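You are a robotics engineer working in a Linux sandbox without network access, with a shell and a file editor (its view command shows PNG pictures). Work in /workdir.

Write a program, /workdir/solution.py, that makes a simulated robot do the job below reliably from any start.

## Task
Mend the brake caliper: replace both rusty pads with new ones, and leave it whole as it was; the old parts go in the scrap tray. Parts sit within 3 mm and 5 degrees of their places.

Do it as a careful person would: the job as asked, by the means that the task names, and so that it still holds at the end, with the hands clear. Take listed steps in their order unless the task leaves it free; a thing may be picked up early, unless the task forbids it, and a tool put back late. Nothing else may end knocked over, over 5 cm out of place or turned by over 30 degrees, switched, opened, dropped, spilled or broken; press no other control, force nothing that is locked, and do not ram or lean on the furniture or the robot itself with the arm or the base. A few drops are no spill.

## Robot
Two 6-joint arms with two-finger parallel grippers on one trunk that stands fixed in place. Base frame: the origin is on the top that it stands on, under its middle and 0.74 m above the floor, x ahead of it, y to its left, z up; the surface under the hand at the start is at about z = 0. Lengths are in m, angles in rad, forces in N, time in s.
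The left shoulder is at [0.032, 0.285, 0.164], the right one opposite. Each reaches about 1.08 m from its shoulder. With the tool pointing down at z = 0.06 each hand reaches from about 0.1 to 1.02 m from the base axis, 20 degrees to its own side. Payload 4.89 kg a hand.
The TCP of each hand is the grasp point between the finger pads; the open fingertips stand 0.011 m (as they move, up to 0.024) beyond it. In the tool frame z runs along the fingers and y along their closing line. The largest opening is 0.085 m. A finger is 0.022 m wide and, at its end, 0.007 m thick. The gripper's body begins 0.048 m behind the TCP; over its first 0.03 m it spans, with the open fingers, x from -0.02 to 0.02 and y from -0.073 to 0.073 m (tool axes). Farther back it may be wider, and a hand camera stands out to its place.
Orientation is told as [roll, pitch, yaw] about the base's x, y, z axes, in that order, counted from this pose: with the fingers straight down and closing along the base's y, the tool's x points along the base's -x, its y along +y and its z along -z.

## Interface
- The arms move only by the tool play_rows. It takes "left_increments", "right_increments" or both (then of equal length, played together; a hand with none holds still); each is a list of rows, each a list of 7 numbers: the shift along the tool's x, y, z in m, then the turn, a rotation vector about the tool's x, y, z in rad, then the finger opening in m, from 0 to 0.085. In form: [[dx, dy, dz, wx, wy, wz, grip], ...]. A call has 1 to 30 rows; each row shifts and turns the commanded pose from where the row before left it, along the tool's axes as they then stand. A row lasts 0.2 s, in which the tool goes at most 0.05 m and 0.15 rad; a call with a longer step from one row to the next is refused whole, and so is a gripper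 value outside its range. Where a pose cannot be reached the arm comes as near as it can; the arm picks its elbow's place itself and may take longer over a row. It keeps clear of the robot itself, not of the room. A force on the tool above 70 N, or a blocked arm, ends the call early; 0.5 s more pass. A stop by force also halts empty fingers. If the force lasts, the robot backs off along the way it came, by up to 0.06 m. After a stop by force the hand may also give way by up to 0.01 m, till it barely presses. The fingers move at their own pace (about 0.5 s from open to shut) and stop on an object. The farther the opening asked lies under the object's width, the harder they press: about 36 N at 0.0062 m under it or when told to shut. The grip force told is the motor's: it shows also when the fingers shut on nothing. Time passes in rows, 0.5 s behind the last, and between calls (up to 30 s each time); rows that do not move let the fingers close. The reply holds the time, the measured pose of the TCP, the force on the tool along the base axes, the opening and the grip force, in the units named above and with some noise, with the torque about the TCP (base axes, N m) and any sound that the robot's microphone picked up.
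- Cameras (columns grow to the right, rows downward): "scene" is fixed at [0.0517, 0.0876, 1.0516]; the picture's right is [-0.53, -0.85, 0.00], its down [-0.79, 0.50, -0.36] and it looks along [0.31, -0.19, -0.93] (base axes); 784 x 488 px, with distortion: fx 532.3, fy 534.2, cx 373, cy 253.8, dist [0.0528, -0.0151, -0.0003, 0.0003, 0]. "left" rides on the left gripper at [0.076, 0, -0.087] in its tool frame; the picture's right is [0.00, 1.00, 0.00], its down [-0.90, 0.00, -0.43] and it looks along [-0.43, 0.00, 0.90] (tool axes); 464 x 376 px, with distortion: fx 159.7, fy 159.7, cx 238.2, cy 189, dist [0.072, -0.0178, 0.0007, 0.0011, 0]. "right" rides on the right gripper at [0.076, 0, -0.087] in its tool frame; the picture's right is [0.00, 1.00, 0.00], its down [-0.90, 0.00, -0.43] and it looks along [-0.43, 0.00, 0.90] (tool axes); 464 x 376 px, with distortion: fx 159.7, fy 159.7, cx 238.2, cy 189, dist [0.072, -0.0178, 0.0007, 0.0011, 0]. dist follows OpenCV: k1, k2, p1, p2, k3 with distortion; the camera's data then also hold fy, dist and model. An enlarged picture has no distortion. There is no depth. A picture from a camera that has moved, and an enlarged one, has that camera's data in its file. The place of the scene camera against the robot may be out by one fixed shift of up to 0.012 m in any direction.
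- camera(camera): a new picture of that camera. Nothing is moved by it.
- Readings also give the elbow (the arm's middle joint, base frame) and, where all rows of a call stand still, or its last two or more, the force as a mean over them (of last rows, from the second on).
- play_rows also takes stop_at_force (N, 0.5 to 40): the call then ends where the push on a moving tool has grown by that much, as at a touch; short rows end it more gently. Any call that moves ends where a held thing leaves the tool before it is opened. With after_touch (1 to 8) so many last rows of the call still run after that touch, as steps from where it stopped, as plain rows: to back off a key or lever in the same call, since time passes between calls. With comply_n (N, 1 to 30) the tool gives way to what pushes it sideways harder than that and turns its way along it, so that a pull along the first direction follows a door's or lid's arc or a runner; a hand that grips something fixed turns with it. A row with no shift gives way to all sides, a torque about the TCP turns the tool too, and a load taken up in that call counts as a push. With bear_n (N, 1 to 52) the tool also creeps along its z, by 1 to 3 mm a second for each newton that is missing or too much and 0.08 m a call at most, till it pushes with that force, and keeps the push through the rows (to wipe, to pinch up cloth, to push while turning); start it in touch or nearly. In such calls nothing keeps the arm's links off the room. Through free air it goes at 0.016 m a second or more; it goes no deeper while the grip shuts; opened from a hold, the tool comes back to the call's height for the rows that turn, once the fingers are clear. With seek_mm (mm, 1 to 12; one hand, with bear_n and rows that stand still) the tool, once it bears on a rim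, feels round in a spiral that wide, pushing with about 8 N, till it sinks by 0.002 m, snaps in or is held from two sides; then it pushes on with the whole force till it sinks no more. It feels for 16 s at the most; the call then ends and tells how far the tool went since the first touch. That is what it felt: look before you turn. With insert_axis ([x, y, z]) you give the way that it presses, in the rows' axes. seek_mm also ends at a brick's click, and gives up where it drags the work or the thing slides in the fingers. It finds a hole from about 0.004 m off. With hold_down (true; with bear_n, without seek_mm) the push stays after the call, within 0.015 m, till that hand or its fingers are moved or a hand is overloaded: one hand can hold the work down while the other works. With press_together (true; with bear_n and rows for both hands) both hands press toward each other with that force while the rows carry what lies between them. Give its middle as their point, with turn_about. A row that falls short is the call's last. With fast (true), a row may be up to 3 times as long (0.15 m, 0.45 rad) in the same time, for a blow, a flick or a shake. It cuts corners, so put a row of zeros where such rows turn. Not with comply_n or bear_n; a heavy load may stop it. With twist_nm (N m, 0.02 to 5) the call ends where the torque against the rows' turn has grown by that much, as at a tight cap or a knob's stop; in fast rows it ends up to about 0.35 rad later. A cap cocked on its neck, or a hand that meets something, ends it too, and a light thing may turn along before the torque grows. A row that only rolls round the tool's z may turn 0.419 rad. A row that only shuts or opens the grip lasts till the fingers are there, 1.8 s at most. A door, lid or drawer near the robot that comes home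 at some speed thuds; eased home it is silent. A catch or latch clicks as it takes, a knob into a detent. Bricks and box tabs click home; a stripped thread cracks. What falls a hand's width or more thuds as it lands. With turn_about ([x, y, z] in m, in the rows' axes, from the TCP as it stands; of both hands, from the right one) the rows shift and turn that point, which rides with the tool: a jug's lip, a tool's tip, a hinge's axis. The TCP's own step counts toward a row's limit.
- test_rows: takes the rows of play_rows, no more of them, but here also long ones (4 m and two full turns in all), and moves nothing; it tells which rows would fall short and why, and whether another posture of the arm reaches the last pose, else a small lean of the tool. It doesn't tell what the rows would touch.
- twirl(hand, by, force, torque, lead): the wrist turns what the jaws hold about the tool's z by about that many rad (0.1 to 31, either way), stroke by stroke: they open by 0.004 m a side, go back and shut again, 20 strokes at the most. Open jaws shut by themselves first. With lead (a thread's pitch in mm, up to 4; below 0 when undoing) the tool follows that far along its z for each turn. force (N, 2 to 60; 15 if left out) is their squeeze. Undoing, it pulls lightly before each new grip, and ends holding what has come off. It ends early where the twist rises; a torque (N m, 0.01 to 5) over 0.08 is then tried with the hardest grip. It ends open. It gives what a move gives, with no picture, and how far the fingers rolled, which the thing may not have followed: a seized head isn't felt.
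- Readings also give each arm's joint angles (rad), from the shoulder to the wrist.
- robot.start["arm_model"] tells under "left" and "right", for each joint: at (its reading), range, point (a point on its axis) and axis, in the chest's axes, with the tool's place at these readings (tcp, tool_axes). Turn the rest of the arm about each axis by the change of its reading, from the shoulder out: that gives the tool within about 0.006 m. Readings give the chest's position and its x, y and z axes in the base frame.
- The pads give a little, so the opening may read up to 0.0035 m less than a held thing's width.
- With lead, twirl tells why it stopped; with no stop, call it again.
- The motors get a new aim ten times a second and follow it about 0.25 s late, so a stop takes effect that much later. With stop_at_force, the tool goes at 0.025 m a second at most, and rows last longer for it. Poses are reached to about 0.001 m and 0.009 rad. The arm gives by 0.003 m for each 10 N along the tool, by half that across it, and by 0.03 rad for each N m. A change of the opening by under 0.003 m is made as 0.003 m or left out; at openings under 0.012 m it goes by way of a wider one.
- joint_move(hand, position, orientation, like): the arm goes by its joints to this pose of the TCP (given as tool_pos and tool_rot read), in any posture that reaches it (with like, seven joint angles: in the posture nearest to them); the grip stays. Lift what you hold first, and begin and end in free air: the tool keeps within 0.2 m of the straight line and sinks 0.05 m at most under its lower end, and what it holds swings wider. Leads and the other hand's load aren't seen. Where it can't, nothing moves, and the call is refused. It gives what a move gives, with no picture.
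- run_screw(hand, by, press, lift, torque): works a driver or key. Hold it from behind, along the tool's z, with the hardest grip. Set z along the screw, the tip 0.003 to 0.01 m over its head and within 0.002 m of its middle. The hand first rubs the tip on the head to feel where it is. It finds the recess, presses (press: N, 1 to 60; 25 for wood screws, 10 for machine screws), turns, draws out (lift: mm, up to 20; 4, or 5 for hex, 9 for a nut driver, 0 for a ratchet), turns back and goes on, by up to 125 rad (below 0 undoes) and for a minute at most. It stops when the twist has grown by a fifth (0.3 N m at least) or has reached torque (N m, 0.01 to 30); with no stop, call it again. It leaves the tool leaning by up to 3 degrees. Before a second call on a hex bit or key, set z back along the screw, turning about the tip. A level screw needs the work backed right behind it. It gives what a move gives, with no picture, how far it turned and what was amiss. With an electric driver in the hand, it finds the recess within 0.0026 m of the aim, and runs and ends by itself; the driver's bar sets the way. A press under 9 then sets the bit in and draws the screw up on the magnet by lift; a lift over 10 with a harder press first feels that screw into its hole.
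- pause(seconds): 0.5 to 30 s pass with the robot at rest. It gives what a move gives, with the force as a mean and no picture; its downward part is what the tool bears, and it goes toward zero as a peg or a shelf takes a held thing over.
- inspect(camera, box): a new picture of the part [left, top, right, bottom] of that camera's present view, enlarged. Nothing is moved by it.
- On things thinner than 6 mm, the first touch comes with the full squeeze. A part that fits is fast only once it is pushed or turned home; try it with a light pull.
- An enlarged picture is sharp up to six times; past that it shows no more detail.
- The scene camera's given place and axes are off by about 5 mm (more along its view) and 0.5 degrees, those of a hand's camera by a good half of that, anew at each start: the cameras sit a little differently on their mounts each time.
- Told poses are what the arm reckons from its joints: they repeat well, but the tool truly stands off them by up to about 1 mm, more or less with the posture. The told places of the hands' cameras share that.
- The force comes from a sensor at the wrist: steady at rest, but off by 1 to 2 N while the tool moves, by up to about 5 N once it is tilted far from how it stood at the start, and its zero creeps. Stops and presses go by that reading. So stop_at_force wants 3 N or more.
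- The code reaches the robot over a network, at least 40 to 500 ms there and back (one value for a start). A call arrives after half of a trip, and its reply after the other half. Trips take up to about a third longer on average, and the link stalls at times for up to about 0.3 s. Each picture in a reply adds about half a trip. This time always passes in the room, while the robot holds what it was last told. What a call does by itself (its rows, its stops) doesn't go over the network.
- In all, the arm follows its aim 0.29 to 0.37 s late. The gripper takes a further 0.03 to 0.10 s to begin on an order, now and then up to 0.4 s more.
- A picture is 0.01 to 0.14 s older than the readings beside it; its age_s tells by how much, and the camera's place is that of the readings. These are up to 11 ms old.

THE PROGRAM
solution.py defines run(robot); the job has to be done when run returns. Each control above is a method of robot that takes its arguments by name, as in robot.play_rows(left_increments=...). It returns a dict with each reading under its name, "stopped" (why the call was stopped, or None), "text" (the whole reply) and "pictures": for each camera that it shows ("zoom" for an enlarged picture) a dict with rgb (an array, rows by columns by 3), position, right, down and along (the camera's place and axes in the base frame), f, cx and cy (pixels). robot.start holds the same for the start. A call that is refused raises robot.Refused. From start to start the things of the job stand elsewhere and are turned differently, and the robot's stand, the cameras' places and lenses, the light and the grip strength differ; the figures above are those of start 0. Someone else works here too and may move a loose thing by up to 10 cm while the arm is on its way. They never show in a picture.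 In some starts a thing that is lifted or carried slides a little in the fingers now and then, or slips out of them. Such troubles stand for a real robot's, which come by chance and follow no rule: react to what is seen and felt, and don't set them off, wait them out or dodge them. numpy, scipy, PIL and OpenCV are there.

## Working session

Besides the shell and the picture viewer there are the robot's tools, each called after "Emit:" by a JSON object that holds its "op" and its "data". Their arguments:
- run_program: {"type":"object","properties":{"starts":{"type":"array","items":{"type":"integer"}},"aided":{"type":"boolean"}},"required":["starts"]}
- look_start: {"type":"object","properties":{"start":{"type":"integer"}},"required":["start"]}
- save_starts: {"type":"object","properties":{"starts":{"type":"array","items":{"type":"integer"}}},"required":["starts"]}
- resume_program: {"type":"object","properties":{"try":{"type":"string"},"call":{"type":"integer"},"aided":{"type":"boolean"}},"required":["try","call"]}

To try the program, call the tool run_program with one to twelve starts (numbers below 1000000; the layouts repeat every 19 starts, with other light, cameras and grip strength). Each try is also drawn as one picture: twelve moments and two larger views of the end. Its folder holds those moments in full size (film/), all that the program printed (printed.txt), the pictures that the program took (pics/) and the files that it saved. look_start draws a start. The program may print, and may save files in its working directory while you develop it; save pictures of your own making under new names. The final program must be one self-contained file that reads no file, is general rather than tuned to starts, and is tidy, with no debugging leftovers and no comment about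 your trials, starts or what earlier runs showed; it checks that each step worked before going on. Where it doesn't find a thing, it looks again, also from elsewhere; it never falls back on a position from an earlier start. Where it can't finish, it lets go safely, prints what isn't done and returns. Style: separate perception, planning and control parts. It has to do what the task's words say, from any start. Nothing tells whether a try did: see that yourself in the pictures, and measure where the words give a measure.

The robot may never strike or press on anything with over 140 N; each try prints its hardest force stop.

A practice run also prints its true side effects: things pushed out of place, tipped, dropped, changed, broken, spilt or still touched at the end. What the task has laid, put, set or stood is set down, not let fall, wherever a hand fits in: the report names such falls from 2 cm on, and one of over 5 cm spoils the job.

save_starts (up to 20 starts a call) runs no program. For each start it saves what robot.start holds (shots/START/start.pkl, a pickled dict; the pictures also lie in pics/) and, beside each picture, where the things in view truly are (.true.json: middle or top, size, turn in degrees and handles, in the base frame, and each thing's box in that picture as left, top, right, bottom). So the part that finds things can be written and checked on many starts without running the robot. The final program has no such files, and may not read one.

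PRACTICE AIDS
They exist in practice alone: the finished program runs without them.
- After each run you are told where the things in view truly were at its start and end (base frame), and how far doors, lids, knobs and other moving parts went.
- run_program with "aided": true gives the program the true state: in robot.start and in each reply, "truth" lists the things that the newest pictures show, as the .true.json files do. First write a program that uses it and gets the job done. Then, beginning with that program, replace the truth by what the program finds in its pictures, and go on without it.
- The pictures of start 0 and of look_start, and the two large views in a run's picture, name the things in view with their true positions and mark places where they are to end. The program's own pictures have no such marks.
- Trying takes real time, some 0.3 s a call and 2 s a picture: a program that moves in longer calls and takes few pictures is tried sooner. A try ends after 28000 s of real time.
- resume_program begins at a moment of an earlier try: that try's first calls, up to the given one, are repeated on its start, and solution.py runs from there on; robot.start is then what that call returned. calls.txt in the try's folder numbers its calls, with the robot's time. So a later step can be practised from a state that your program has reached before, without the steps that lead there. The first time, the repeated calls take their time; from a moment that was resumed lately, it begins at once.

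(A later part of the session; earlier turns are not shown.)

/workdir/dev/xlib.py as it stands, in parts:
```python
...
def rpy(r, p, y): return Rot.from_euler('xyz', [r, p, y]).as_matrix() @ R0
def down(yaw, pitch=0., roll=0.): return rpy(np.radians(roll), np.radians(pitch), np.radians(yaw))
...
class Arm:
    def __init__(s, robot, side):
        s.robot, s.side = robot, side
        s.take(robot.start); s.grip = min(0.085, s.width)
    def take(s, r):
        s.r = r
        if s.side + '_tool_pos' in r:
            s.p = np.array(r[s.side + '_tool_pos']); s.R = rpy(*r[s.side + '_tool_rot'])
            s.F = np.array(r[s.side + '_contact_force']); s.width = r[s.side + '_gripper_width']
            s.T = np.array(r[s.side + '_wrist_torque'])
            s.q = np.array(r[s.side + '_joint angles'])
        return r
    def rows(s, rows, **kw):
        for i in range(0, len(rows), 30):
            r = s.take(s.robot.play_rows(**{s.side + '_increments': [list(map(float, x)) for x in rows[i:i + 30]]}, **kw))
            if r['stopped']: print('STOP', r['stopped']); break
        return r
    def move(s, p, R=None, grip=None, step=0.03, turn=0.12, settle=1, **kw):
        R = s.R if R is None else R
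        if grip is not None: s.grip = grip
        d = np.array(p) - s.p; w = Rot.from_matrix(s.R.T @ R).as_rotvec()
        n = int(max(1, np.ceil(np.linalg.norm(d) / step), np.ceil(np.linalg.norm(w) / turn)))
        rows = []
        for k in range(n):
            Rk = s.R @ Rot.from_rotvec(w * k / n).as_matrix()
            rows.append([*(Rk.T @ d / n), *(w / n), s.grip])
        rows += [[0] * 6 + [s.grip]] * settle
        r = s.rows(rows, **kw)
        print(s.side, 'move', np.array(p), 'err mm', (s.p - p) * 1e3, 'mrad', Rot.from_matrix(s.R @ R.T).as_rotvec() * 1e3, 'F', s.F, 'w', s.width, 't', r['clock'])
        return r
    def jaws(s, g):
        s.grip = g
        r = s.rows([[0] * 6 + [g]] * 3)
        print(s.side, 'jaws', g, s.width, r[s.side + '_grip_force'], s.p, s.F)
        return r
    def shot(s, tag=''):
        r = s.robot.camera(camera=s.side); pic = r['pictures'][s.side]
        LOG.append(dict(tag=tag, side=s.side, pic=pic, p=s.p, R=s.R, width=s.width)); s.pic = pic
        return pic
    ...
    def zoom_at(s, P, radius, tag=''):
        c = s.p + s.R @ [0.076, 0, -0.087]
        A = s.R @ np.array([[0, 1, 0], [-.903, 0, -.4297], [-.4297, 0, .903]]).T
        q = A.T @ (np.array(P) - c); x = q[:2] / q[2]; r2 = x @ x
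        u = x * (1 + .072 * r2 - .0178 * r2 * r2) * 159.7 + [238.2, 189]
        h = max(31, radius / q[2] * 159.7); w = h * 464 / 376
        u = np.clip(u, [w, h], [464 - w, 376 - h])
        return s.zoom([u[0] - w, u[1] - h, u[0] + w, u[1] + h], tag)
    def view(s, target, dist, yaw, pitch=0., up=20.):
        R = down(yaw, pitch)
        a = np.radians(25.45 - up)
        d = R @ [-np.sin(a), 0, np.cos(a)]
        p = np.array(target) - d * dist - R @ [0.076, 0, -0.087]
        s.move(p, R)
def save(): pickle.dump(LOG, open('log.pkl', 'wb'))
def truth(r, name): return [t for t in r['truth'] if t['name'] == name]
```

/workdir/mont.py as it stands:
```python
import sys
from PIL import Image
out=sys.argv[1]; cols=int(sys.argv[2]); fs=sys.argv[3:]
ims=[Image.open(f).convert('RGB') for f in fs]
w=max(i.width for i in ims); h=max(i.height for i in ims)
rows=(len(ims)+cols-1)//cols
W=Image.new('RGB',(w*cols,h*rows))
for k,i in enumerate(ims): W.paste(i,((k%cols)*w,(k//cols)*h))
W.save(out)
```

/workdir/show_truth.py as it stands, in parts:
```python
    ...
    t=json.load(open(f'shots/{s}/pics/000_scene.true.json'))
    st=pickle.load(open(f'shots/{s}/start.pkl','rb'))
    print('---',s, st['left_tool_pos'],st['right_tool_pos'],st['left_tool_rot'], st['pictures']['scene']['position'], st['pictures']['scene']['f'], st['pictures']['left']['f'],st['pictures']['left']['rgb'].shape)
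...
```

```bash
cd /workdir/runs/003_start0/pics; ls *.png | tr '\n' ' '; python3 /workdir/mont.py /tmp/a.png 4 $(ls *.png | grep -v ^000 | grep -v scene)
```

```text
000_left.png 000_right.png 000_scene.png 005_right.png 006_zoom.png 007_right.png 010_right.png 011_zoom.png 012_zoom.png 014_right.png 015_zoom.png 018_right.png 019_zoom.png 023_right.png 024_zoom.png 026_right.png 027_scene.png 
```

View /tmp/a.png

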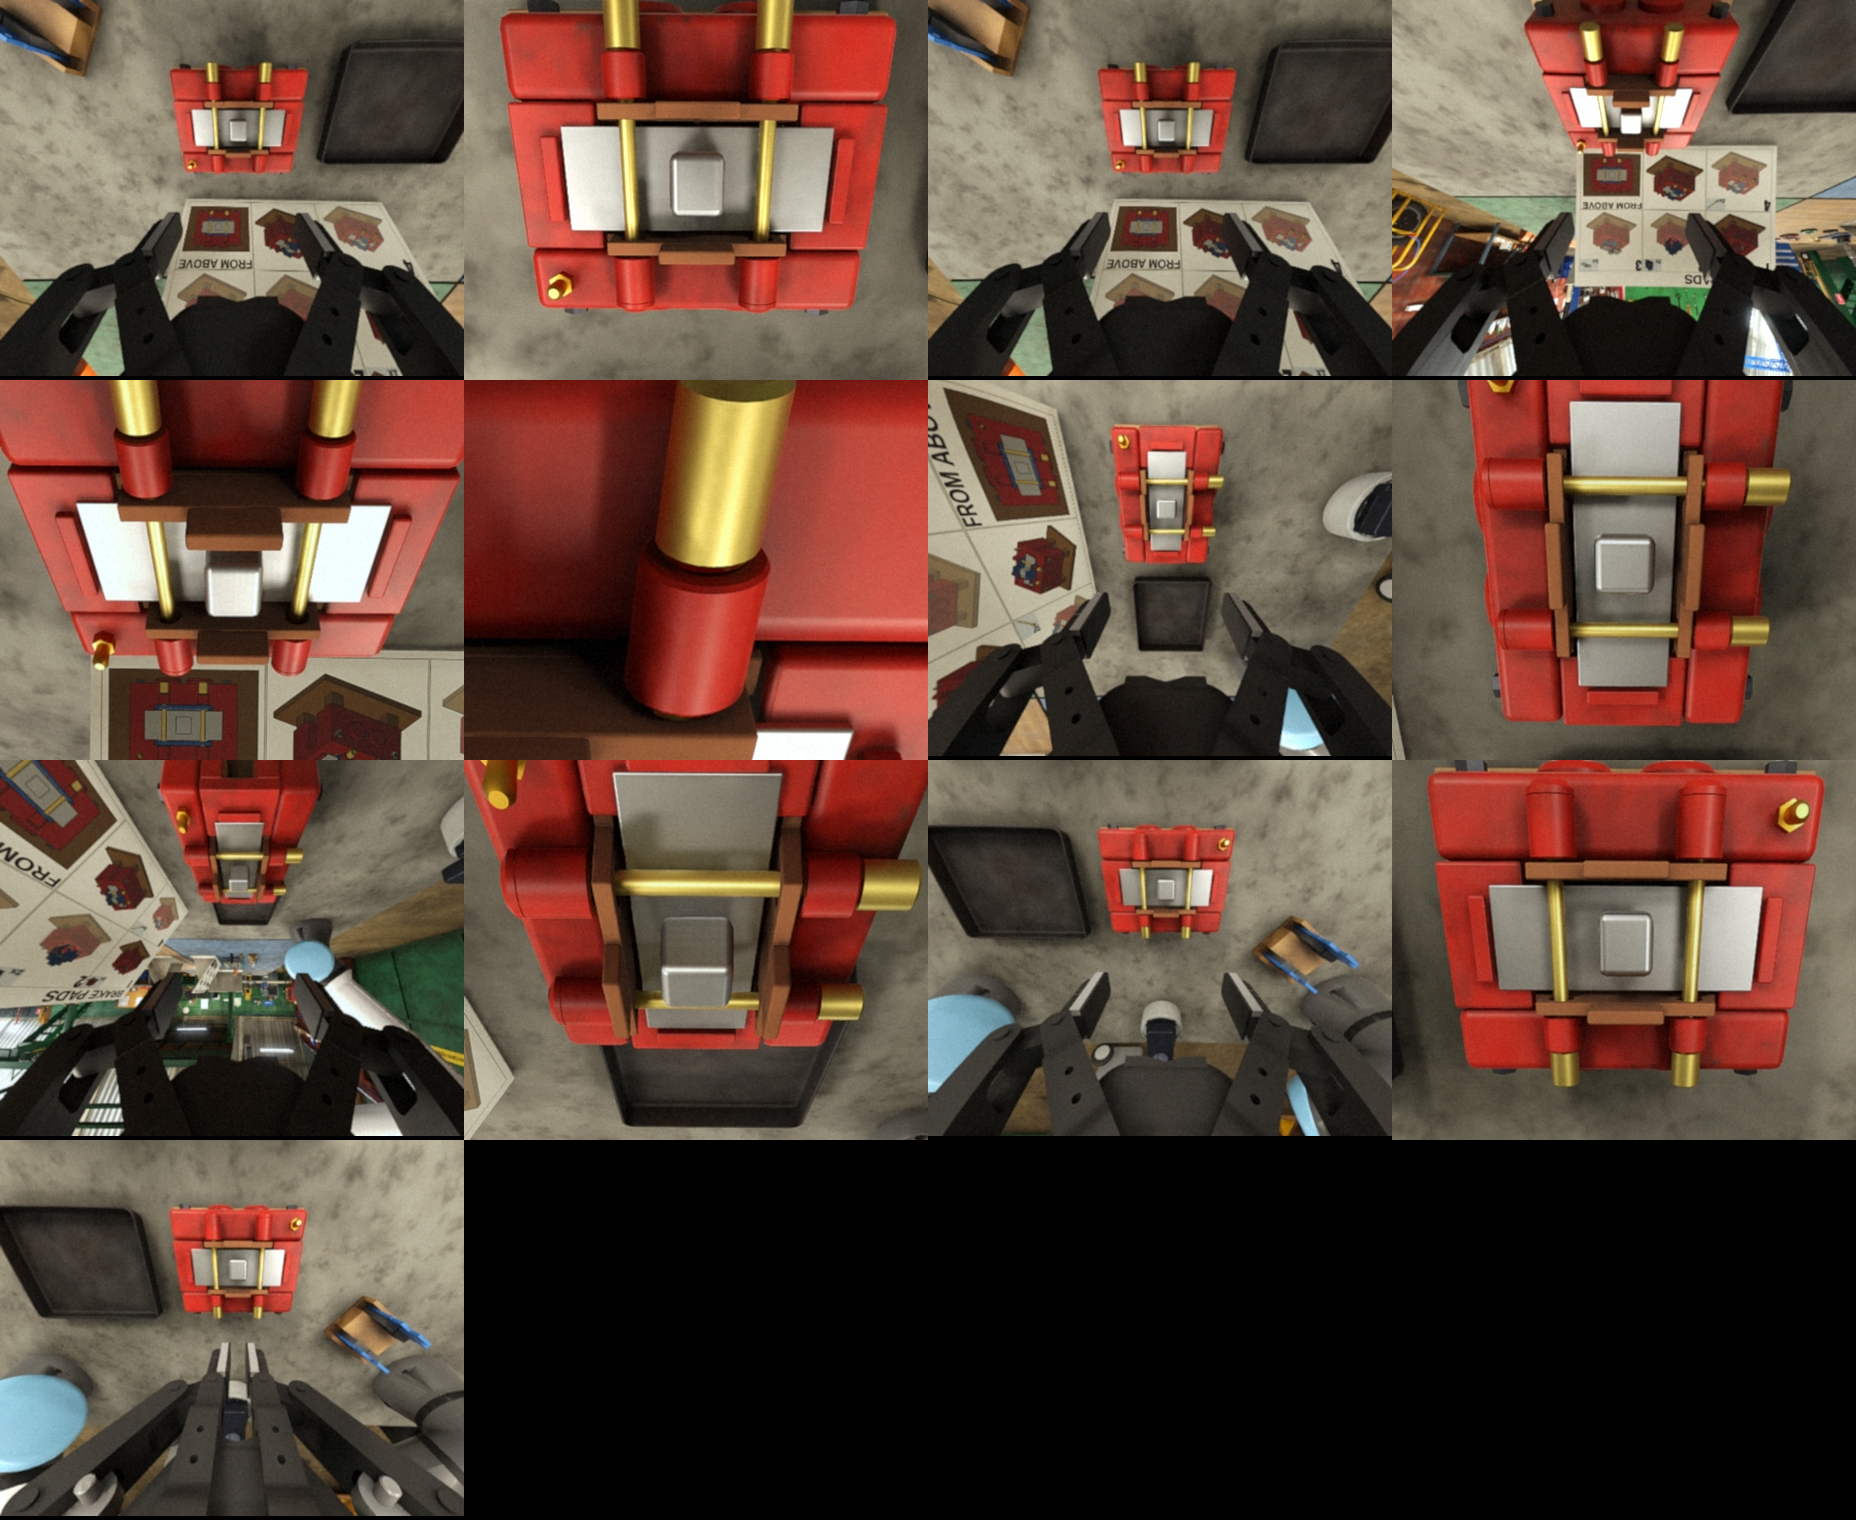

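```bash
cd /workdir; python3 - <<'E'
import re
s=open('dev/xlib.py').read()
s=s.replace("s.take(robot.start); s.grip = min(0.085, s.width)","s.take(robot.start); s.grip = min(0.085, s.width); s.cp, s.cR = s.p.copy(), s.R.copy()")
s=s.replace("R = s.R if R is None else R","R = s.cR if R is None else R")
s=s.replace("d = np.array(p) - s.p; w = Rot.from_matrix(s.R.T @ R).as_rotvec()","d = np.array(p) - s.cp; w = Rot.from_matrix(s.cR.T @ R).as_rotvec()")
s=s.replace("Rk = s.R @ Rot","Rk = s.cR @ Rot")
s=s.replace("        r = s.rows(rows, **kw)\n","        r = s.rows(rows, **kw)\n        s.cp, s.cR = (s.p.copy(), s.R.copy()) if r['stopped'] else (np.array(p, float), R)\n")
open('dev/xlib.py','w').write(s)
E
cat > dev/e2.py <<'E'
def run(robot):
    cal = np.array(truth(robot.start, 'anti-rattle plate')[0]['centre']); cal[2] = 0
    R = Arm(robot, 'right'); L = Arm(robot, 'left')
    def pause(t=1.0):
        r = R.take(robot.pause(seconds=t)); print('  pause err', (R.p-R.cp)*1e3, Rot.from_matrix(R.R @ R.cR.T).as_rotvec()*1e3, R.F)
    L.move([0.3, 0.4, 0.4], down(0))
    R.move([0.4, -0.25, 0.36], down(0)); pause(); pause()
    R.move([0.3, -0.1, 0.3], down(90)); pause(); pause()
    R.move([0.19, -0.05, 0.25], down(180), 0.012); pause(); pause()
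    for d in [(0.0003,0,0)]*4+[(-0.0003,0,0)]*4+[(0,0.0003,0)]*3+[(0,-0.0003,0)]*3+[(0,0,-0.0003)]*3+[(0,0,0.0003)]*3:
        R.move(R.cp+d)
    R.move([0.19, -0.05, 0.04]); pause()
    r = R.move([0.19, -0.05, 0.015], step=0.001, stop_at_force=4); print(r['text']); pause()
    R.move([0.19, -0.05, 0.04], down(180)); pause()
    R.move([0.19, -0.05, 0.2], down(180)); pause()
    R.move(cal + [-0.04, -0.055, 0.2], down(180))
    R.move(cal + [-0.04, -0.055, 0.145], down(180)); pause()
    r = R.move(cal + [-0.04, -0.055, 0.12], step=0.001, stop_at_force=4); print(R.p, R.F); pause()
    R.move(cal + [-0.04, -0.055, 0.2], down(180))
    save()
E
cat dev/xlib.py dev/e2.py > solution.py; python3 - <<'E'
import pickle,numpy as np
np.set_printoptions(precision=4, suppress=True, linewidth=200)
for e in pickle.load(open('/workdir/runs/003_start0/log.pkl','rb')):
    p=e['pic'];print(e['R'].T@(p['position']-e['p']), e['R'].T@p['right'], e['R'].T@p['along'],p['f'],p['cx'],p['cy'],p['rgb'].shape,p['position'])
E
```

```text
[ 0.0762  0.0004 -0.0866] [ 0.0013  1.     -0.002 ] [-0.4295  0.0024  0.9031] 159.7 238.2 189.0 (376, 464, 3) [ 0.3107 -0.0092  0.3133]
[ 0.0762  0.0003 -0.0866] [ 0.0013  1.     -0.0023] [-0.4295  0.0026  0.9031] 476.6 232.7 358.8 (380, 464, 3) [ 0.3107 -0.0093  0.3133]
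[ 0.0762  0.0005 -0.0869] [-0.0007  1.     -0.0003] [-0.4288 -0.0001  0.9034] 159.7 238.2 189.0 (376, 464, 3) [ 0.231  -0.0104  0.2537]
[ 0.0762  0.0005 -0.0869] [-0.0006  1.     -0.0002] [-0.4287 -0.0001  0.9034] 422.2 231.6 382.6 (380, 464, 3) [ 0.231  -0.0104  0.2537]
[ 0.0761  0.0005 -0.0869] [-0.0006  1.     -0.0002] [-0.4286 -0.0002  0.9036] 1008.0 8.0 964.7 (380, 464, 3) [ 0.231  -0.0104  0.2538]
[ 0.0763  0.0008 -0.0868] [-0.0001  1.     -0.0005] [-0.4299  0.0004  0.9029] 159.7 238.2 189.0 (376, 464, 3) [ 0.3302 -0.0288  0.3141]
[ 0.0763  0.0008 -0.0868] [-0.0003  1.     -0.0005] [-0.4299  0.0004  0.9029] 479.5 231.3 362.8 (380, 464, 3) [ 0.3302 -0.0288  0.3141]
[ 0.0764  0.0008 -0.0869] [-0.0012  1.     -0.0001] [-0.4301 -0.0005  0.9028] 159.7 238.2 189.0 (376, 464, 3) [ 0.3288 -0.1642  0.2414]
[ 0.0764  0.0008 -0.0869] [-0.0013  1.     -0.0001] [-0.4297 -0.0004  0.903 ] 577.2 229.4 452.6 (380, 464, 3) [ 0.3288 -0.1642  0.2414]
[ 0.0764  0.0008 -0.0869] [-0.0012  1.      0.0002] [-0.43   -0.0007  0.9028] 159.7 238.2 189.0 (376, 464, 3) [ 0.3498 -0.0102  0.3143]
[ 0.0764  0.0008 -0.0869] [-0.0015  1.      0.0002] [-0.4301 -0.0007  0.9028] 479.5 234.2 359.8 (380, 464, 3) [ 0.3498 -0.0102  0.3143]
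[ 0.0765  0.0006 -0.0869] [0.0004 1.     0.0001] [-0.4301  0.0001  0.9027] 159.7 238.2 189.0 (376, 464, 3) [ 0.3499 -0.0102  0.3142]
```

Emit:
{"op": "run_program", "data": {"starts": [0], "aided": true}}

```text
start 0: the program ran to its end; ended at 70 s after 44 calls; force stops 0; side effects: none; picture: runs/004_start0/film.png
truly, at the start (base frame, m): new blue pad middle [0.224, -0.282, 0.054], turned -126.0 degrees; new blue pad middle [0.177, -0.247, 0.054], turned 54.0 degrees; anti-rattle plate middle [0.33, -0.01, 0.123], turned -90.0 degrees; retaining pin middle [0.324, 0.016, 0.119], turned -90.0 degrees; retaining pin middle [0.324, -0.036, 0.119], turned -90.0 degrees; rusty pad middle [0.353, -0.01, 0.096], turned -90.0 degrees; rusty pad middle [0.307, -0.01, 0.096], turned 90.0 degrees; scrap tray inside top [0.315, 0.245, 0.004], turned -90.0 degrees; leaflet middle [0.583, 0.084, 0.133], turned -91.0 degrees; four-piston caliper middle [0.33, -0.01, 0.065], turned -90.0 degrees; scrap tray middle [0.315, 0.245, 0.014], turned -90.0 degrees
truly, at the end (base frame, m): new blue pad middle [0.224, -0.282, 0.054], turned -126.0 degrees; new blue pad middle [0.177, -0.247, 0.054], turned 54.0 degrees; anti-rattle plate middle [0.33, -0.01, 0.123], turned -90.0 degrees; retaining pin middle [0.324, 0.016, 0.119], turned -90.0 degrees; retaining pin middle [0.324, -0.036, 0.119], turned -90.0 degrees; rusty pad middle [0.353, -0.01, 0.096], turned -90.0 degrees; rusty pad middle [0.307, -0.01, 0.096], turned 90.0 degrees; scrap tray inside top [0.315, 0.245, 0.004], turned -90.0 degrees; four-piston caliper middle [0.33, -0.01, 0.065], turned -90.0 degrees; pad stand middle [0.201, -0.265, 0.017], turned -126.0 degrees; leaflet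 middle [0.583, 0.084, 0.133], turned -91.0 degrees; scrap tray middle [0.315, 0.245, 0.014], turned -90.0 degrees
in row 4 (right hand): the force on the tool changed by as much as was asked; the commanded pose now lies on the row's line, as far along as the tool got
right move [ 0.19  -0.05   0.015] err mm [ 0.7  0.2 25.2] mrad [  3.9692 -11.0111  -5.5706] F [-1.5 -0.6  2.7] w 0.012 t 51.4
clock: 51.4
left_tool_pos: [0.3003, 0.3995, 0.3997]
left_tool_rot: [0.0, 0.0, 0.0]
left_contact_force: [-0.3, 0.2, -0.5]
left_wrist_torque: [-0.01, -0.06, -0.01]
left_gripper_width: 0.0852
left_grip_force: 0.0
left_joint angles: [-0.504, -0.67, 0.0, 1.862, 1.194, 1.571, -0.504]
left_elbow: [-0.168, 0.2861, 0.497]
right_tool_pos: [0.1907, -0.0498, 0.0402]
right_tool_rot: [-0.004, 0.011, 3.136]
right_contact_force: [-1.5, -0.6, 2.7]
right_wrist_torque: [0.06, -0.35, -0.05]
right_gripper_width: 0.012
right_grip_force: 0.0
right_joint angles: [0.887, 0.056, 0.0, 2.416, 2.482, 1.578, -2.248]
right_elbow: [0.0688, -0.3971, 0.5878]
right joints allow a turn about the tool's z of: [5.236, -0.698]
chest position: [-0.0001, 0.0, 0.164]
chest axes: [[1.0, 0.0, 0.0], [0.0, 1.0, 0.0], [0.0, 0.0, 1.0]]
stopped in row 4 (right hand): the force on the tool changed by as much as was asked; the commanded pose now lies on the row's line, as far along as the tool got
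  pause err [-0.5 -0.7  0.8] [-1.982   9.004   7.1723] [-0.1  0.2  1.8]
right move [ 0.19 -0.05  0.04] err mm [-0.1  0.   1.2] mrad [ 5.0016  1.996  -1.5976] F [ 0.5 -1.   3.8] w 0.012 t 54.2
  pause err [-0.1  0.   1.2] [ 5.0016  1.996  -1.5976] [ 0.1 -0.9  3.7]
right move [ 0.19 -0.05  0.2 ] err mm [1.2 0.3 0.6] mrad [-0.0072  9.      1.5926] F [ 0.1  0.1 -0.1] w 0.012 t 57.9
  pause err [1.2 0.4 0.5] [-0.0072  9.      1.5926] [-0.1  0.8 -0.2]
right move [ 0.29  -0.065  0.2  ] err mm [ 1.7  1.  -0.9] mrad [-0.0088 11.      1.5926] F [0.4 0.5 0. ] w 0.012 t 61.5
right move [ 0.29  -0.065  0.145] err mm [ 0.5  1.2 -0.5] mrad [-0.0088 11.      1.5926] F [0.  0.  0.1] w 0.012 t 62.9
  pause err [ 0.6  1.2 -0.4] [-0.0072  9.      1.5926] [0.2 0.4 0.3]
STOP stopped in row 11 (right hand): the force on the tool changed by as much as was asked; the commanded pose now lies on the row's line, as far along as the tool got
right move [ 0.29  -0.065  0.12 ] err mm [ 0.9  1.4 16.4] mrad [-0.0072  9.      1.5926] F [0.1 0.4 0.5] w 0.012 t 67.2
[ 0.2909 -0.0636  0.1364] [0.1 0.4 0.5]
  pause err [0. 0. 0.] [0. 0. 0.] [0.5 0.4 0.3]
right move [ 0.29  -0.065  0.2  ] err mm [-0.5 -0.6  0.2] mrad [-3.     -0.0024  1.5927] F [ 0.3  0.9 -0.7] w 0.012 t 70.3
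```

```bash
cd /workdir; cat runs/004_start0/printed.txt | grep -v '^left_\|chest'
```

```text
left move [0.3 0.4 0.4] err mm [ 0.1 -0.6 -0.4] mrad [0. 0. 0.] F [ 0.2  0.  -0.3] w 0.0852 t 3.1
right move [ 0.4  -0.25  0.36] err mm [ 0.  -0.1  0.3] mrad [ 0.  0. -2.] F [ 0.2  0.2 -0.1] w 0.0852 t 5.5
  pause err [ 0.2 -0.2  0.2] [ 0.  0. -2.] [0.2 0.1 0.2]
  pause err [ 0.2 -0.2  0.3] [ 0.  0. -2.] [0.2 0.2 0.2]
right move [ 0.3 -0.1  0.3] err mm [-0.1 -0.1  0.2] mrad [-2.0018 -1.9982 -1.7943] F [0.3 0.5 0. ] w 0.0852 t 12.4
  pause err [-0.1 -0.2  0.2] [-2.0038 -1.9962 -3.7943] [0.2 0.5 0.2]
  pause err [-0.1 -0.2  0.2] [-2.0038 -1.9962 -3.7943] [ 0.   0.3 -0.5]
right move [ 0.19 -0.05  0.25] err mm [-0.1  0.3 -0.4] mrad [ 0.009   5.     -3.5926] F [0.7 0.1 0.3] w 0.012 t 19.4
  pause err [ 0.   0.2 -0.3] [ 0.009   5.     -3.5926] [ 0.6 -0.2 -0.2]
  pause err [ 0.   0.2 -0.3] [ 0.009   5.     -3.5926] [ 0.3 -0.1  0. ]
right move [ 0.1903 -0.05    0.25  ] err mm [-0.3  0.2 -0.3] mrad [ 0.009   5.     -3.5926] F [ 0.6 -0.2  0.2] w 0.012 t 23.7
right move [ 0.1906 -0.05    0.25  ] err mm [ 0.3  0.1 -0.5] mrad [ 0.009   5.     -3.5926] F [ 0.5  0.3 -0.1] w 0.012 t 24.9
right move [ 0.1909 -0.05    0.25  ] err mm [ 0.   0.1 -0.5] mrad [ 0.009   5.     -3.5926] F [ 0.1  0.  -0.2] w 0.012 t 26.0
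right move [ 0.1912 -0.05    0.25  ] err mm [-0.3  0.1 -0.5] mrad [ 0.009   5.     -3.5926] F [0.2 0.2 0.2] w 0.012 t 27.2
right move [ 0.1909 -0.05    0.25  ] err mm [ 0.   0.1 -0.5] mrad [ 0.009   5.     -3.5926] F [0.4 0.4 0.2] w 0.012 t 28.4
right move [ 0.1906 -0.05    0.25  ] err mm [ 0.3  0.1 -0.5] mrad [ 0.009   5.     -3.5926] F [0.4 0.  0.1] w 0.012 t 29.6
right move [ 0.1903 -0.05    0.25  ] err mm [ 0.6  0.1 -0.5] mrad [ 0.009   5.     -3.5926] F [ 0.4  0.2 -0.2] w 0.012 t 30.7
right move [ 0.19 -0.05  0.25] err mm [ 0.9  0.1 -0.5] mrad [ 0.009   5.     -3.5926] F [0.5 0.2 0.2] w 0.012 t 31.9
right move [ 0.19   -0.0497  0.25  ] err mm [ 0.1  0.2 -0.6] mrad [ 0.009   5.     -3.5926] F [0.5 0.4 0.2] w 0.012 t 33.1
right move [ 0.19   -0.0494  0.25  ] err mm [ 0.1 -0.2 -0.6] mrad [ 0.009   5.     -3.5926] F [ 0.2  0.2 -0.1] w 0.012 t 34.2
right move [ 0.19   -0.0491  0.25  ] err mm [ 0.6  0.5 -0.7] mrad [ 0.009   5.     -3.5926] F [0.4 0.5 0.2] w 0.012 t 35.4
right move [ 0.19   -0.0494  0.25  ] err mm [ 0.  -0.2 -0.7] mrad [ 0.009   5.     -3.5926] F [0.7 0.5 0.3] w 0.012 t 36.6
right move [ 0.19   -0.0497  0.25  ] err mm [ 0.1  0.1 -0.6] mrad [ 0.009   5.     -3.5926] F [0.8 0.6 0.1] w 0.012 t 37.8
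right move [ 0.19 -0.05  0.25] err mm [ 0.1  0.4 -0.6] mrad [ 0.009   5.     -3.5926] F [0.4 0.7 0.3] w 0.012 t 38.9
right move [ 0.19   -0.05    0.2497] err mm [ 0.1  0.4 -0.3] mrad [ 0.009   5.     -3.5926] F [ 0.4  0.8 -0.1] w 0.012 t 40.1
right move [ 0.19   -0.05    0.2494] err mm [0.  0.4 0. ] mrad [ 0.009   5.     -3.5926] F [0.8 0.5 0.1] w 0.012 t 41.3
right move [ 0.19   -0.05    0.2491] err mm [ 0.2  0.3 -0.7] mrad [ 0.009   5.     -3.5926] F [ 0.5  0.4 -0.2] w 0.012 t 42.5
right move [ 0.19   -0.05    0.2494] err mm [ 0.2  0.3 -1. ] mrad [ 0.009   5.     -3.5926] F [0.5 0.6 0.2] w 0.012 t 43.6
right move [ 0.19   -0.05    0.2497] err mm [-0.2  0.4 -0.3] mrad [ 0.009   5.     -3.5926] F [0.5 0.5 0.1] w 0.012 t 44.8
right move [ 0.19 -0.05  0.25] err mm [-0.2  0.4 -0.7] mrad [ 0.009   5.     -3.5926] F [0.5 0.4 0. ] w 0.012 t 46.0
right move [ 0.19 -0.05  0.04] err mm [1.  0.6 0.9] mrad [ 1.991  -5.0036 -3.5876] F [1.4 0.8 4.3] w 0.012 t 48.4
  pause err [1.  0.6 0.8] [ 1.991  -5.0036 -3.5876] [1.6 0.9 4.3]
STOP stopped in row 4 (right hand): the force on the tool changed by as much as was asked; the commanded pose now lies on the row's line, as far along as the tool got
right move [ 0.19  -0.05   0.015] err mm [ 0.7  0.2 25.2] mrad [  3.9692 -11.0111  -5.5706] F [-1.5 -0.6  2.7] w 0.012 t 51.4
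clock: 51.4
right_tool_pos: [0.1907, -0.0498, 0.0402]
right_tool_rot: [-0.004, 0.011, 3.136]
right_contact_force: [-1.5, -0.6, 2.7]
right_wrist_torque: [0.06, -0.35, -0.05]
right_gripper_width: 0.012
right_grip_force: 0.0
right_joint angles: [0.887, 0.056, 0.0, 2.416, 2.482, 1.578, -2.248]
right_elbow: [0.0688, -0.3971, 0.5878]
right joints allow a turn about the tool's z of: [5.236, -0.698]
stopped in row 4 (right hand): the force on the tool changed by as much as was asked; the commanded pose now lies on the row's line, as far along as the tool got
  pause err [-0.5 -0.7  0.8] [-1.982   9.004   7.1723] [-0.1  0.2  1.8]
right move [ 0.19 -0.05  0.04] err mm [-0.1  0.   1.2] mrad [ 5.0016  1.996  -1.5976] F [ 0.5 -1.   3.8] w 0.012 t 54.2
  pause err [-0.1  0.   1.2] [ 5.0016  1.996  -1.5976] [ 0.1 -0.9  3.7]
right move [ 0.19 -0.05  0.2 ] err mm [1.2 0.3 0.6] mrad [-0.0072  9.      1.5926] F [ 0.1  0.1 -0.1] w 0.012 t 57.9
  pause err [1.2 0.4 0.5] [-0.0072  9.      1.5926] [-0.1  0.8 -0.2]
right move [ 0.29  -0.065  0.2  ] err mm [ 1.7  1.  -0.9] mrad [-0.0088 11.      1.5926] F [0.4 0.5 0. ] w 0.012 t 61.5
right move [ 0.29  -0.065  0.145] err mm [ 0.5  1.2 -0.5] mrad [-0.0088 11.      1.5926] F [0.  0.  0.1] w 0.012 t 62.9
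  pause err [ 0.6  1.2 -0.4] [-0.0072  9.      1.5926] [0.2 0.4 0.3]
STOP stopped in row 11 (right hand): the force on the tool changed by as much as was asked; the commanded pose now lies on the row's line, as far along as the tool got
right move [ 0.29  -0.065  0.12 ] err mm [ 0.9  1.4 16.4] mrad [-0.0072  9.      1.5926] F [0.1 0.4 0.5] w 0.012 t 67.2
[ 0.2909 -0.0636  0.1364] [0.1 0.4 0.5]
  pause err [0. 0. 0.] [0. 0. 0.] [0.5 0.4 0.3]
right move [ 0.29  -0.065  0.2  ] err mm [-0.5 -0.6  0.2] mrad [-3.     -0.0024  1.5927] F [ 0.3  0.9 -0.7] w 0.012 t 70.3
```

```bash
cd /workdir; python3 - <<'E'
import pickle,numpy as np,sys
sys.path.insert(0,'dev')
from xlib import *
for s in range(0,19,3):
    st=pickle.load(open(f'shots/{s}/start.pkl','rb'))
    for side in ('left','right'):
        p=st['pictures'][side];R=rpy(*st[side+'_tool_rot'])
        print(s,side,R.T@(p['position']-st[side+'_tool_pos']), R.T@p['right'], R.T@p['along'],p['f'],p['cx'],p['cy'],p['dist'])
s=open('dev/xlib.py').read()
s=s.replace("s.cp, s.cR = (s.p.copy(), s.R.copy()) if r['stopped'] else (np.array(p, float), R)","s.cp, s.cR = (s.cp + d * ((s.p - p0) @ d) / max(d @ d, 1e-12), R) if r['stopped'] else (np.array(p, float), R)")
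s=s.replace("        rows = []\n","        rows = []; p0 = s.p.copy()\n")
s=s.replace("print('STOP', r['stopped'])","print('STOP', r['stopped'][:90])")
s=s.replace("(s.p - p) * 1e3,","np.round((s.p - p) * 1e3,1),").replace("as_rotvec() * 1e3,","as_rotvec().round(3) * 1e3,")
open('dev/xlib.py','w').write(s)
E
cat > dev/e3.py <<'E'
def run(robot):
    cal = np.array(truth(robot.start, 'anti-rattle plate')[0]['centre']); cal[2] = 0
    R = Arm(robot, 'right'); L = Arm(robot, 'left')
    def tr(name):
        r = robot.camera(camera='scene')
        for t in truth(r, name): print('   TRUE', t['name'], t['centre'], t['yaw'], t['tilt'], t['foot_top_z'])
    L.move([0.3, 0.4, 0.4], down(0))
    L.move([0.25, 0.35, 0.3], down(-90))
    R.move([0.4, -0.25, 0.36], down(0))
    R.move([0.3, -0.1, 0.3], down(90))
    T = cal + [0, 0, 0.115]
    for k, y in enumerate((-0.026, 0.026)):
        H = cal + [-0.054, y, 0.119 + 0.0195]
        R.move(H + [0, 0, 0.05], down(180), 0.03)
        L.view(cal + [-0.06, y, 0.119], 0.27, -90, -60, 20)
        R.move(H, step=0.01); R.shot(); L.zoom_at(cal + [-0.05, y, 0.125], 0.03)
        R.jaws(0.0); L.zoom_at(cal + [-0.05, y, 0.125], 0.03)
        for d in (0.002, 0.004, 0.008, 0.016, 0.03, 0.06):
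            R.move(H + [-d, 0, 0], step=0.003)
            if 'sound' in R.r['text']: print(R.r['text'])
        R.move(H + [-0.095, 0, 0], step=0.004)
        R.shot(); R.zoom_at(cal + [-0.05, y, 0.119], 0.02); R.zoom_at(cal + [-0.1, y, 0.119], 0.06);L.zoom_at(cal + [-0.09, y, 0.125], 0.05)
        tr('retaining pin')
        R.move(H + [-0.12, 0, 0.05]); 
        P = np.array([0.14 + 0.05 * k, -0.05, 0.0255])
        R.move(P + [0, 0, 0.15], down(90)); R.move(P + [0, 0, 0.01]); R.move(P + [0, 0, -0.005], step=0.001, stop_at_force=4)
        R.jaws(0.025); R.move(P + [0, 0, 0.05]); R.shot(); R.zoom_at([P[0], P[1] - 0.045, 0.005], 0.06); R.move(P + [0, 0, 0.2])
        tr('retaining pin')
    R.view(T, 0.2, 0, 0)
    R.view(T + [-0.04, 0, 0], 0.2, 0, -60, 30); R.shot(); R.zoom_at(T + [-0.04, 0, 0], 0.04);
    R.view(T, 0.2, 0, 0); R.zoom_at(T, 0.075)
    K = cal + [0, 0, 0.118 + 0.0235]
    R.move(K + [0, 0, 0.05], down(0), 0.04); R.move(K, step=0.01); R.shot(); R.jaws(0); R.move(K + [0, 0, 0.05], step=0.005); R.shot(); L.zoom_at(cal + [0, 0, 0.16], 0.06)
    P = np.array([0.17, 0.08, 0.0295])
    R.move(P + [0, 0, 0.17]); R.move(P + [0, 0, 0.01]); R.move(P + [0, 0, -0.005], step=0.001, stop_at_force=4)
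    R.jaws(0.04); R.move(P + [0, 0, 0.05]); R.shot(); R.move(P + [0, 0, 0.2]); tr('anti-rattle plate')
    R.view(T, 0.2, 0, 0, 25); R.zoom_at(T, 0.055)
    R.view(T, 0.2, 90, 0, 25); R.zoom_at(T, 0.055)
    save()
E
cat dev/xlib.py dev/e3.py > solution.py
```

```text
0 left [ 0.0754  0.0002 -0.0868] [-0.0004  1.     -0.001 ] [-0.4298  0.0007  0.9029] 159.7 238.2 189.0 [ 0.072  -0.0178  0.0007  0.0011  0.    ]
0 right [ 0.0763  0.0008 -0.0869] [-0.0007  1.     -0.0004] [-0.4296  0.0001  0.903 ] 159.7 238.2 189.0 [ 0.072  -0.0178  0.0007  0.0011  0.    ]
3 left [ 0.0753  0.     -0.0863] [-0.0003  1.      0.0015] [-0.4299 -0.0015  0.9029] 159.7 238.2 189.0 [ 0.072  -0.0178  0.0007  0.0011  0.    ]
3 right [ 0.0761  0.0006 -0.0866] [-0.0007  1.      0.0016] [-0.4303 -0.0017  0.9027] 159.7 238.2 189.0 [ 0.072  -0.0178  0.0007  0.0011  0.    ]
6 left [ 0.0751  0.0001 -0.0865] [ 0.0001  1.     -0.0017] [-0.4319  0.0015  0.9019] 159.7 238.2 189.0 [ 0.072  -0.0178  0.0007  0.0011  0.    ]
6 right [ 0.0763  0.0007 -0.0868] [ 0.0003  1.     -0.0014] [-0.4318  0.0015  0.9019] 159.7 238.2 189.0 [ 0.072  -0.0178  0.0007  0.0011  0.    ]
9 left [ 0.0751 -0.0001 -0.0867] [-0.0007  1.      0.0005] [-0.428  -0.0008  0.9038] 159.7 238.2 189.0 [ 0.072  -0.0178  0.0007  0.0011  0.    ]
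9 right [ 0.0761  0.0008 -0.0867] [-0.0001  1.      0.0016] [-0.4289 -0.0015  0.9034] 159.7 238.2 189.0 [ 0.072  -0.0178  0.0007  0.0011  0.    ]
12 left [ 0.0755 -0.     -0.0866] [-0.0001  1.      0.0002] [-0.43   -0.0003  0.9029] 159.7 238.2 189.0 [ 0.072  -0.0178  0.0007  0.0011  0.    ]
12 right [ 0.0762  0.0005 -0.0868] [0.0003 1.     0.0012] [-0.4297 -0.001   0.903 ] 159.7 238.2 189.0 [ 0.072  -0.0178  0.0007  0.0011  0.    ]
15 left [ 0.0751  0.0001 -0.0866] [ 0.0017  1.     -0.0002] [-0.4295  0.0009  0.9031] 159.7 238.2 189.0 [ 0.072  -0.0178  0.0007  0.0011  0.    ]
15 right [ 0.0763  0.0006 -0.0866] [0.0018 1.     0.0005] [-0.4306  0.0002  0.9026] 159.7 238.2 189.0 [ 0.072  -0.0178  0.0007  0.0011  0.    ]
18 left [ 0.0752  0.0001 -0.0864] [-0.0012  1.      0.0009] [-0.43   -0.0013  0.9029] 159.7 238.2 189.0 [ 0.072  -0.0178  0.0007  0.0011  0.    ]
18 right [ 0.0762  0.0008 -0.0869] [-0.0025  1.     -0.0005] [-0.4301 -0.0006  0.9027] 159.7 238.2 189.0 [ 0.072  -0.0178  0.0007  0.0011  0.    ]
```

Emit:
{"op": "run_program", "data": {"starts": [0], "aided": true}}

```text
start 0: the program ran to its end; ended at 122 s after 87 calls; force stops 5, the hardest at 162 N; side effects: pad caliper was pushed out of place; picture: runs/005_start0/film.png
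truly, at the start (base frame, m): new blue pad middle [0.224, -0.282, 0.054], turned -126.0 degrees; new blue pad middle [0.177, -0.247, 0.054], turned 54.0 degrees; anti-rattle plate middle [0.33, -0.01, 0.123], turned -90.0 degrees; retaining pin middle [0.324, 0.016, 0.119], turned -90.0 degrees; retaining pin middle [0.324, -0.036, 0.119], turned -90.0 degrees; rusty pad middle [0.353, -0.01, 0.096], turned -90.0 degrees; rusty pad middle [0.307, -0.01, 0.096], turned 90.0 degrees; scrap tray inside top [0.315, 0.245, 0.004], turned -90.0 degrees; leaflet middle [0.583, 0.084, 0.133], turned -91.0 degrees; four-piston caliper middle [0.33, -0.01, 0.065], turned -90.0 degrees; scrap tray middle [0.315, 0.245, 0.014], turned -90.0 degrees
truly, at the end (base frame, m): new blue pad middle [0.224, -0.282, 0.054], turned -126.0 degrees; new blue pad middle [0.177, -0.247, 0.054], turned 54.0 degrees; anti-rattle plate middle [0.154, -0.026, 0.123], turned -90.0 degrees; retaining pin middle [0.148, -0.001, 0.119], turned -90.0 degrees; retaining pin middle [0.147, -0.053, 0.12], turned -90.0 degrees; rusty pad middle [0.178, -0.028, 0.096], turned -90.0 degrees; rusty pad middle [0.131, -0.027, 0.096], turned 91.0 degrees; scrap tray inside top [0.315, 0.245, 0.004], turned -90.0 degrees; scrap tray middle [0.315, 0.245, 0.014], turned -90.0 degrees; four-piston caliper middle [0.154, -0.027, 0.065], turned -90.0 degrees; leaflet middle [0.583, 0.084, 0.133], turned -91.0 degrees; pad stand middle [0.201, -0.265, 0.017], turned -126.0 degrees
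 [  5.5  -1.5 127.5] mrad [ 21. -30.  -0.] F [0.8 0.7 0.1] w 0.0 t 80.7
right jaws 0.025 0.0252 0.2 [ 0.1958 -0.0516  0.148 ] [ 2.4 -0.2 -0.1]
STOP stopped in row 3 (right hand): the force on the tool passed its limit at 162 N (the readin
right move [ 0.19   -0.05    0.0755] err mm [ 9.3 -1.1 59.7] mrad [ 14. -49.   3.] F [ 0.1 -1.7  3.6] w 0.0221 t 83.5
right move [ 0.19   -0.05    0.2255] err mm [ 4.8 -3.3 15.6] mrad [ 16. -49.   3.] F [ 0.1  0.6 -0.9] w 0.0247 t 85.5
   TRUE retaining pin [0.149, 0.018, 0.119] -87.0 90 [0.113, 0.125]
   TRUE retaining pin [0.15, -0.034, 0.12] -88.0 91 [0.112, 0.127]
right move [ 0.387  -0.01    0.2271] err mm [ 4.9 -3.2 24.8] mrad [ 14. -47.   0.] F [ 0.   0.2 -0.3] w 0.0247 t 89.4
right move [ 0.2386 -0.01    0.2507] err mm [ 4.  -4.  18.3] mrad [ 19. -47.  -3.] F [ 0.  -0.2 -0.2] w 0.0247 t 92.2
right move [ 0.387  -0.01    0.2271] err mm [ 4.9 -3.5 25. ] mrad [ 23. -45.  -1.] F [ 0.2  0.3 -0.2] w 0.0247 t 95.2
right move [ 0.33   -0.01    0.1915] err mm [ 6.2 -3.1 22.3] mrad [ 23. -45.  -1.] F [ 0.8  0.3 -0.4] w 0.0396 t 96.9
right move [ 0.33   -0.01    0.1415] err mm [ 8.8 -1.3 22.7] mrad [ 23. -45.  -1.] F [0.2 0.8 0.1] w 0.0396 t 99.0
right jaws 0 0.0 29.4 [ 0.3388 -0.0113  0.1642] [ 0.   0.7 -0.1]
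right move [ 0.33   -0.01    0.1915] err mm [ 6.7 -2.9 21.8] mrad [ 23. -45.  -1.] F [-0.2  0.6 -0.2] w 0.0 t 104.1
right move [0.17   0.08   0.1995] err mm [ 5.8 -2.6 15.6] mrad [ 23. -45.  -1.] F [0.1 0.  0. ] w 0.0 t 106.8
STOP stopped in row 7 (right hand): the force on the tool passed its limit at 76 N (the reading
right move [0.17   0.08   0.0395] err mm [11.6  0.6 57.8] mrad [ 19. -45.  -2.] F [ 0.1  0.1 -0.4] w 0.0 t 108.7
STOP stopped in row 5 (right hand): the force on the tool changed by as much as was asked; the 
right move [0.17   0.08   0.0245] err mm [11.5  0.9 71.7] mrad [ 19. -45.  -2.] F [0.2 0.9 0.4] w 0.0 t 110.2
right jaws 0.04 0.0401 0.0 [0.1815 0.081  0.0964] [0.9 1.1 0.9]
right move [0.17   0.08   0.0795] err mm [11.5  1.1 16.8] mrad [ 16. -44.  -2.] F [0.  0.8 3. ] w 0.0401 t 113.0
right move [0.17   0.08   0.2295] err mm [ 4.7 -2.7 15.3] mrad [ 19. -45.  -2.] F [ 0.   0.4 -0.1] w 0.0401 t 115.2
   TRUE anti-rattle plate [0.154, -0.026, 0.123] -90.0 0 [0.112, 0.134]
right move [ 0.4044 -0.01    0.228 ] err mm [ 4.8 -2.8 23.5] mrad [ 19. -44.  -2.] F [0.2 0.3 0. ] w 0.0401 t 118.2
right move [0.33   0.0644 0.228 ] err mm [ 4.1 -2.3 21.5] mrad [ 23. -45.  -2.] F [ 0.  -0.2 -0.3] w 0.0401 t 122.0
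```

```bash
cd /workdir; head -36 runs/005_start0/printed.txt | cut -c1-170; cd runs/005_start0/pics; ls *.png | tr '\n' ' '
```

```text
left move [0.3 0.4 0.4] err mm [ 0.1 -0.6 -0.4] mrad [0. 0. 0.] F [ 0.2  0.  -0.3] w 0.0852 t 3.1
left move [0.25 0.35 0.3 ] err mm [ 0.1 -0.5  0.8] mrad [-0. -2. -2.] F [-0.1 -0.4  0.4] w 0.0852 t 6.9
right move [ 0.4  -0.25  0.36] err mm [-0.6 -0.1 -0.1] mrad [ 0.  0. -2.] F [ 0.7  0.4 -0.3] w 0.0852 t 9.3
right move [ 0.3 -0.1  0.3] err mm [0.4 0.  0.3] mrad [-2. -2.  2.] F [-0.1 -0.2  0. ] w 0.0852 t 13.1
right move [ 0.276  -0.036   0.1885] err mm [ 0.7  0.1 -0.9] mrad [ 2. -2.  2.] F [-0.3  0.5  0.3] w 0.03 t 16.8
left move [0.27   0.0962 0.2535] err mm [ 0.  -0.7  1.1] mrad [2. 0. 2.] F [-2.   0.5  2. ] w 0.0852 t 19.6
right move [ 0.276  -0.036   0.1385] err mm [ 0.4  0.3 -0.5] mrad [ 2. -2. -0.] F [0.2 0.1 0.1] w 0.03 t 21.8
right jaws 0.0 0.012 36.0 [ 0.2764 -0.0358  0.1381] [-0.1  0.1  0.6]
right move [ 0.274  -0.036   0.1385] err mm [ 2.3  0.2 -0.4] mrad [ 2. -5. -2.] F [ 7.2 -0.5  0. ] w 0.012 t 24.9
right move [ 0.272  -0.036   0.1385] err mm [ 3.1  0.  -0.5] mrad [ 1. -9. -4.] F [9.1 0.1 0.3] w 0.012 t 26.1
right move [ 0.268  -0.036   0.1385] err mm [ 3.   0.1 -0.1] mrad [  2. -12.  -6.] F [ 9.9 -0.2  0.1] w 0.012 t 27.4
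right move [ 0.26   -0.036   0.1385] err mm [3.7 0.  0.3] mrad [  4. -10.  -6.] F [ 9.7  0.9 -0.2] w 0.012 t 29.0
right move [ 0.246  -0.036   0.1385] err mm [3.3 0.  0.3] mrad [  2. -12.  -7.] F [ 9.7  0.3 -0.3] w 0.012 t 31.0
right move [ 0.216  -0.036   0.1385] err mm [3.  0.1 0.2] mrad [  2. -10.  -7.] F [ 9.7  0.5 -0.1] w 0.012 t 33.9
right move [ 0.181  -0.036   0.1385] err mm [3.5 0.1 0.3] mrad [  2. -12.  -6.] F [10.6 -0.7  1. ] w 0.012 t 36.7
   TRUE retaining pin [0.235, 0.015, 0.119] -92.0 90 [0.113, 0.125]
   TRUE retaining pin [0.233, -0.037, 0.12] -91.0 90 [0.113, 0.126]
STOP stopped in row 3 (right hand): the held thing left the tool; the commanded pose is now the
right move [ 0.156  -0.036   0.1885] err mm [-0.3  0.1  0. ] mrad [ 2. -2. -0.] F [0.3 0.8 0.1] w 0.0 t 38.8
right move [ 0.14   -0.05    0.1755] err mm [ 0.   0.  -1.1] mrad [ 0. -2.  0.] F [0.4 0.2 0.5] w 0.0 t 42.6
STOP stopped in row 3 (right hand): the force on the tool passed its limit at 150 N (the readin
right move [ 0.14   -0.05    0.0355] err mm [  0.7   0.3 113.8] mrad [ 9. -5.  0.] F [-0.6 -0.5  3.9] w 0.0 t 43.7
STOP stopped in row 3 (right hand): the force on the tool changed by as much as was asked; the 
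right move [ 0.14   -0.05    0.0205] err mm [  0.7   0.3 128.8] mrad [ 9. -5.  0.] F [0.1 0.8 1.3] w 0.0 t 44.9
right jaws 0.025 0.0247 0.0 [ 0.1407 -0.0498  0.1493] [ 0.2 -0.4  0.4]
STOP stopped in row 3 (right hand): the force on the tool passed its limit at 154 N (the readin
right move [ 0.14   -0.05    0.0755] err mm [ 0.2  0.8 55.2] mrad [ 4. -2.  2.] F [-1.1  0.6 -0.2] w 0.0307 t 47.6
right move [ 0.14   -0.05    0.2255] err mm [ 2.3 -2.4 13.7] mrad [ 24. -35.   5.] F [ 0.3  0.8 -0.7] w 0.0252 t 49.6
   TRUE retaining pin [0.181, 0.02, 0.119] -92.0 90 [0.113, 0.125]
   TRUE retaining pin [0.178, -0.032, 0.12] -93.0 91 [0.112, 0.127]
right move [0.276  0.016  0.1885] err mm [ 3.9 -2.  20.3] mrad [ 23. -35.  -1.] F [ 0.1 -0.2 -0.2] w 0.03 t 53.5
left move [0.27   0.1482 0.2535] err mm [ 0.3 -0.8  1. ] mrad [ 0. -1.  4.] F [-1.4  0.4  2.1] w 0.0852 t 54.9
right move [0.276  0.016  0.1385] err mm [ 5.9 -0.9 20.8] mrad [ 23. -35.  -3.] F [-0.1  0.4  0.2] w 0.03 t 57.1
right jaws 0.0 0.0 27.6 [0.2818 0.0151 0.1593] [0.  0.2 0.6]
right move [0.274  0.016  0.1385] err mm [ 5.8 -0.8 20.5] mrad [ 23. -35.  -3.] F [ 0.6  0.2 -0.3] w 0.0 t 60.2
right move [0.272  0.016  0.1385] err mm [ 6.4 -1.  20.6] mrad [ 23. -35.  -3.] F [ 0.5  0.3 -0.1] w 0.0 t 61.3
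000_left.png 000_right.png 000_scene.png 011_right.png 012_zoom.png 014_zoom.png 025_right.png 026_zoom.png 027_zoom.png 028_zoom.png 029_scene.png 038_right.png 039_zoom.png 041_scene.png 046_right.png 047_zoom.png 049_zoom.png 060_right.png 061_zoom.png 062_zoom.png 063_zoom.png 064_scene.png 073_right.png 074_zoom.png 076_scene.png 080_right.png 081_zoom.png 083_zoom.png 087_right.png 090_right.png 091_zoom.png 099_right.png 101_scene.png 103_zoom.png 106_zoom.png 
```

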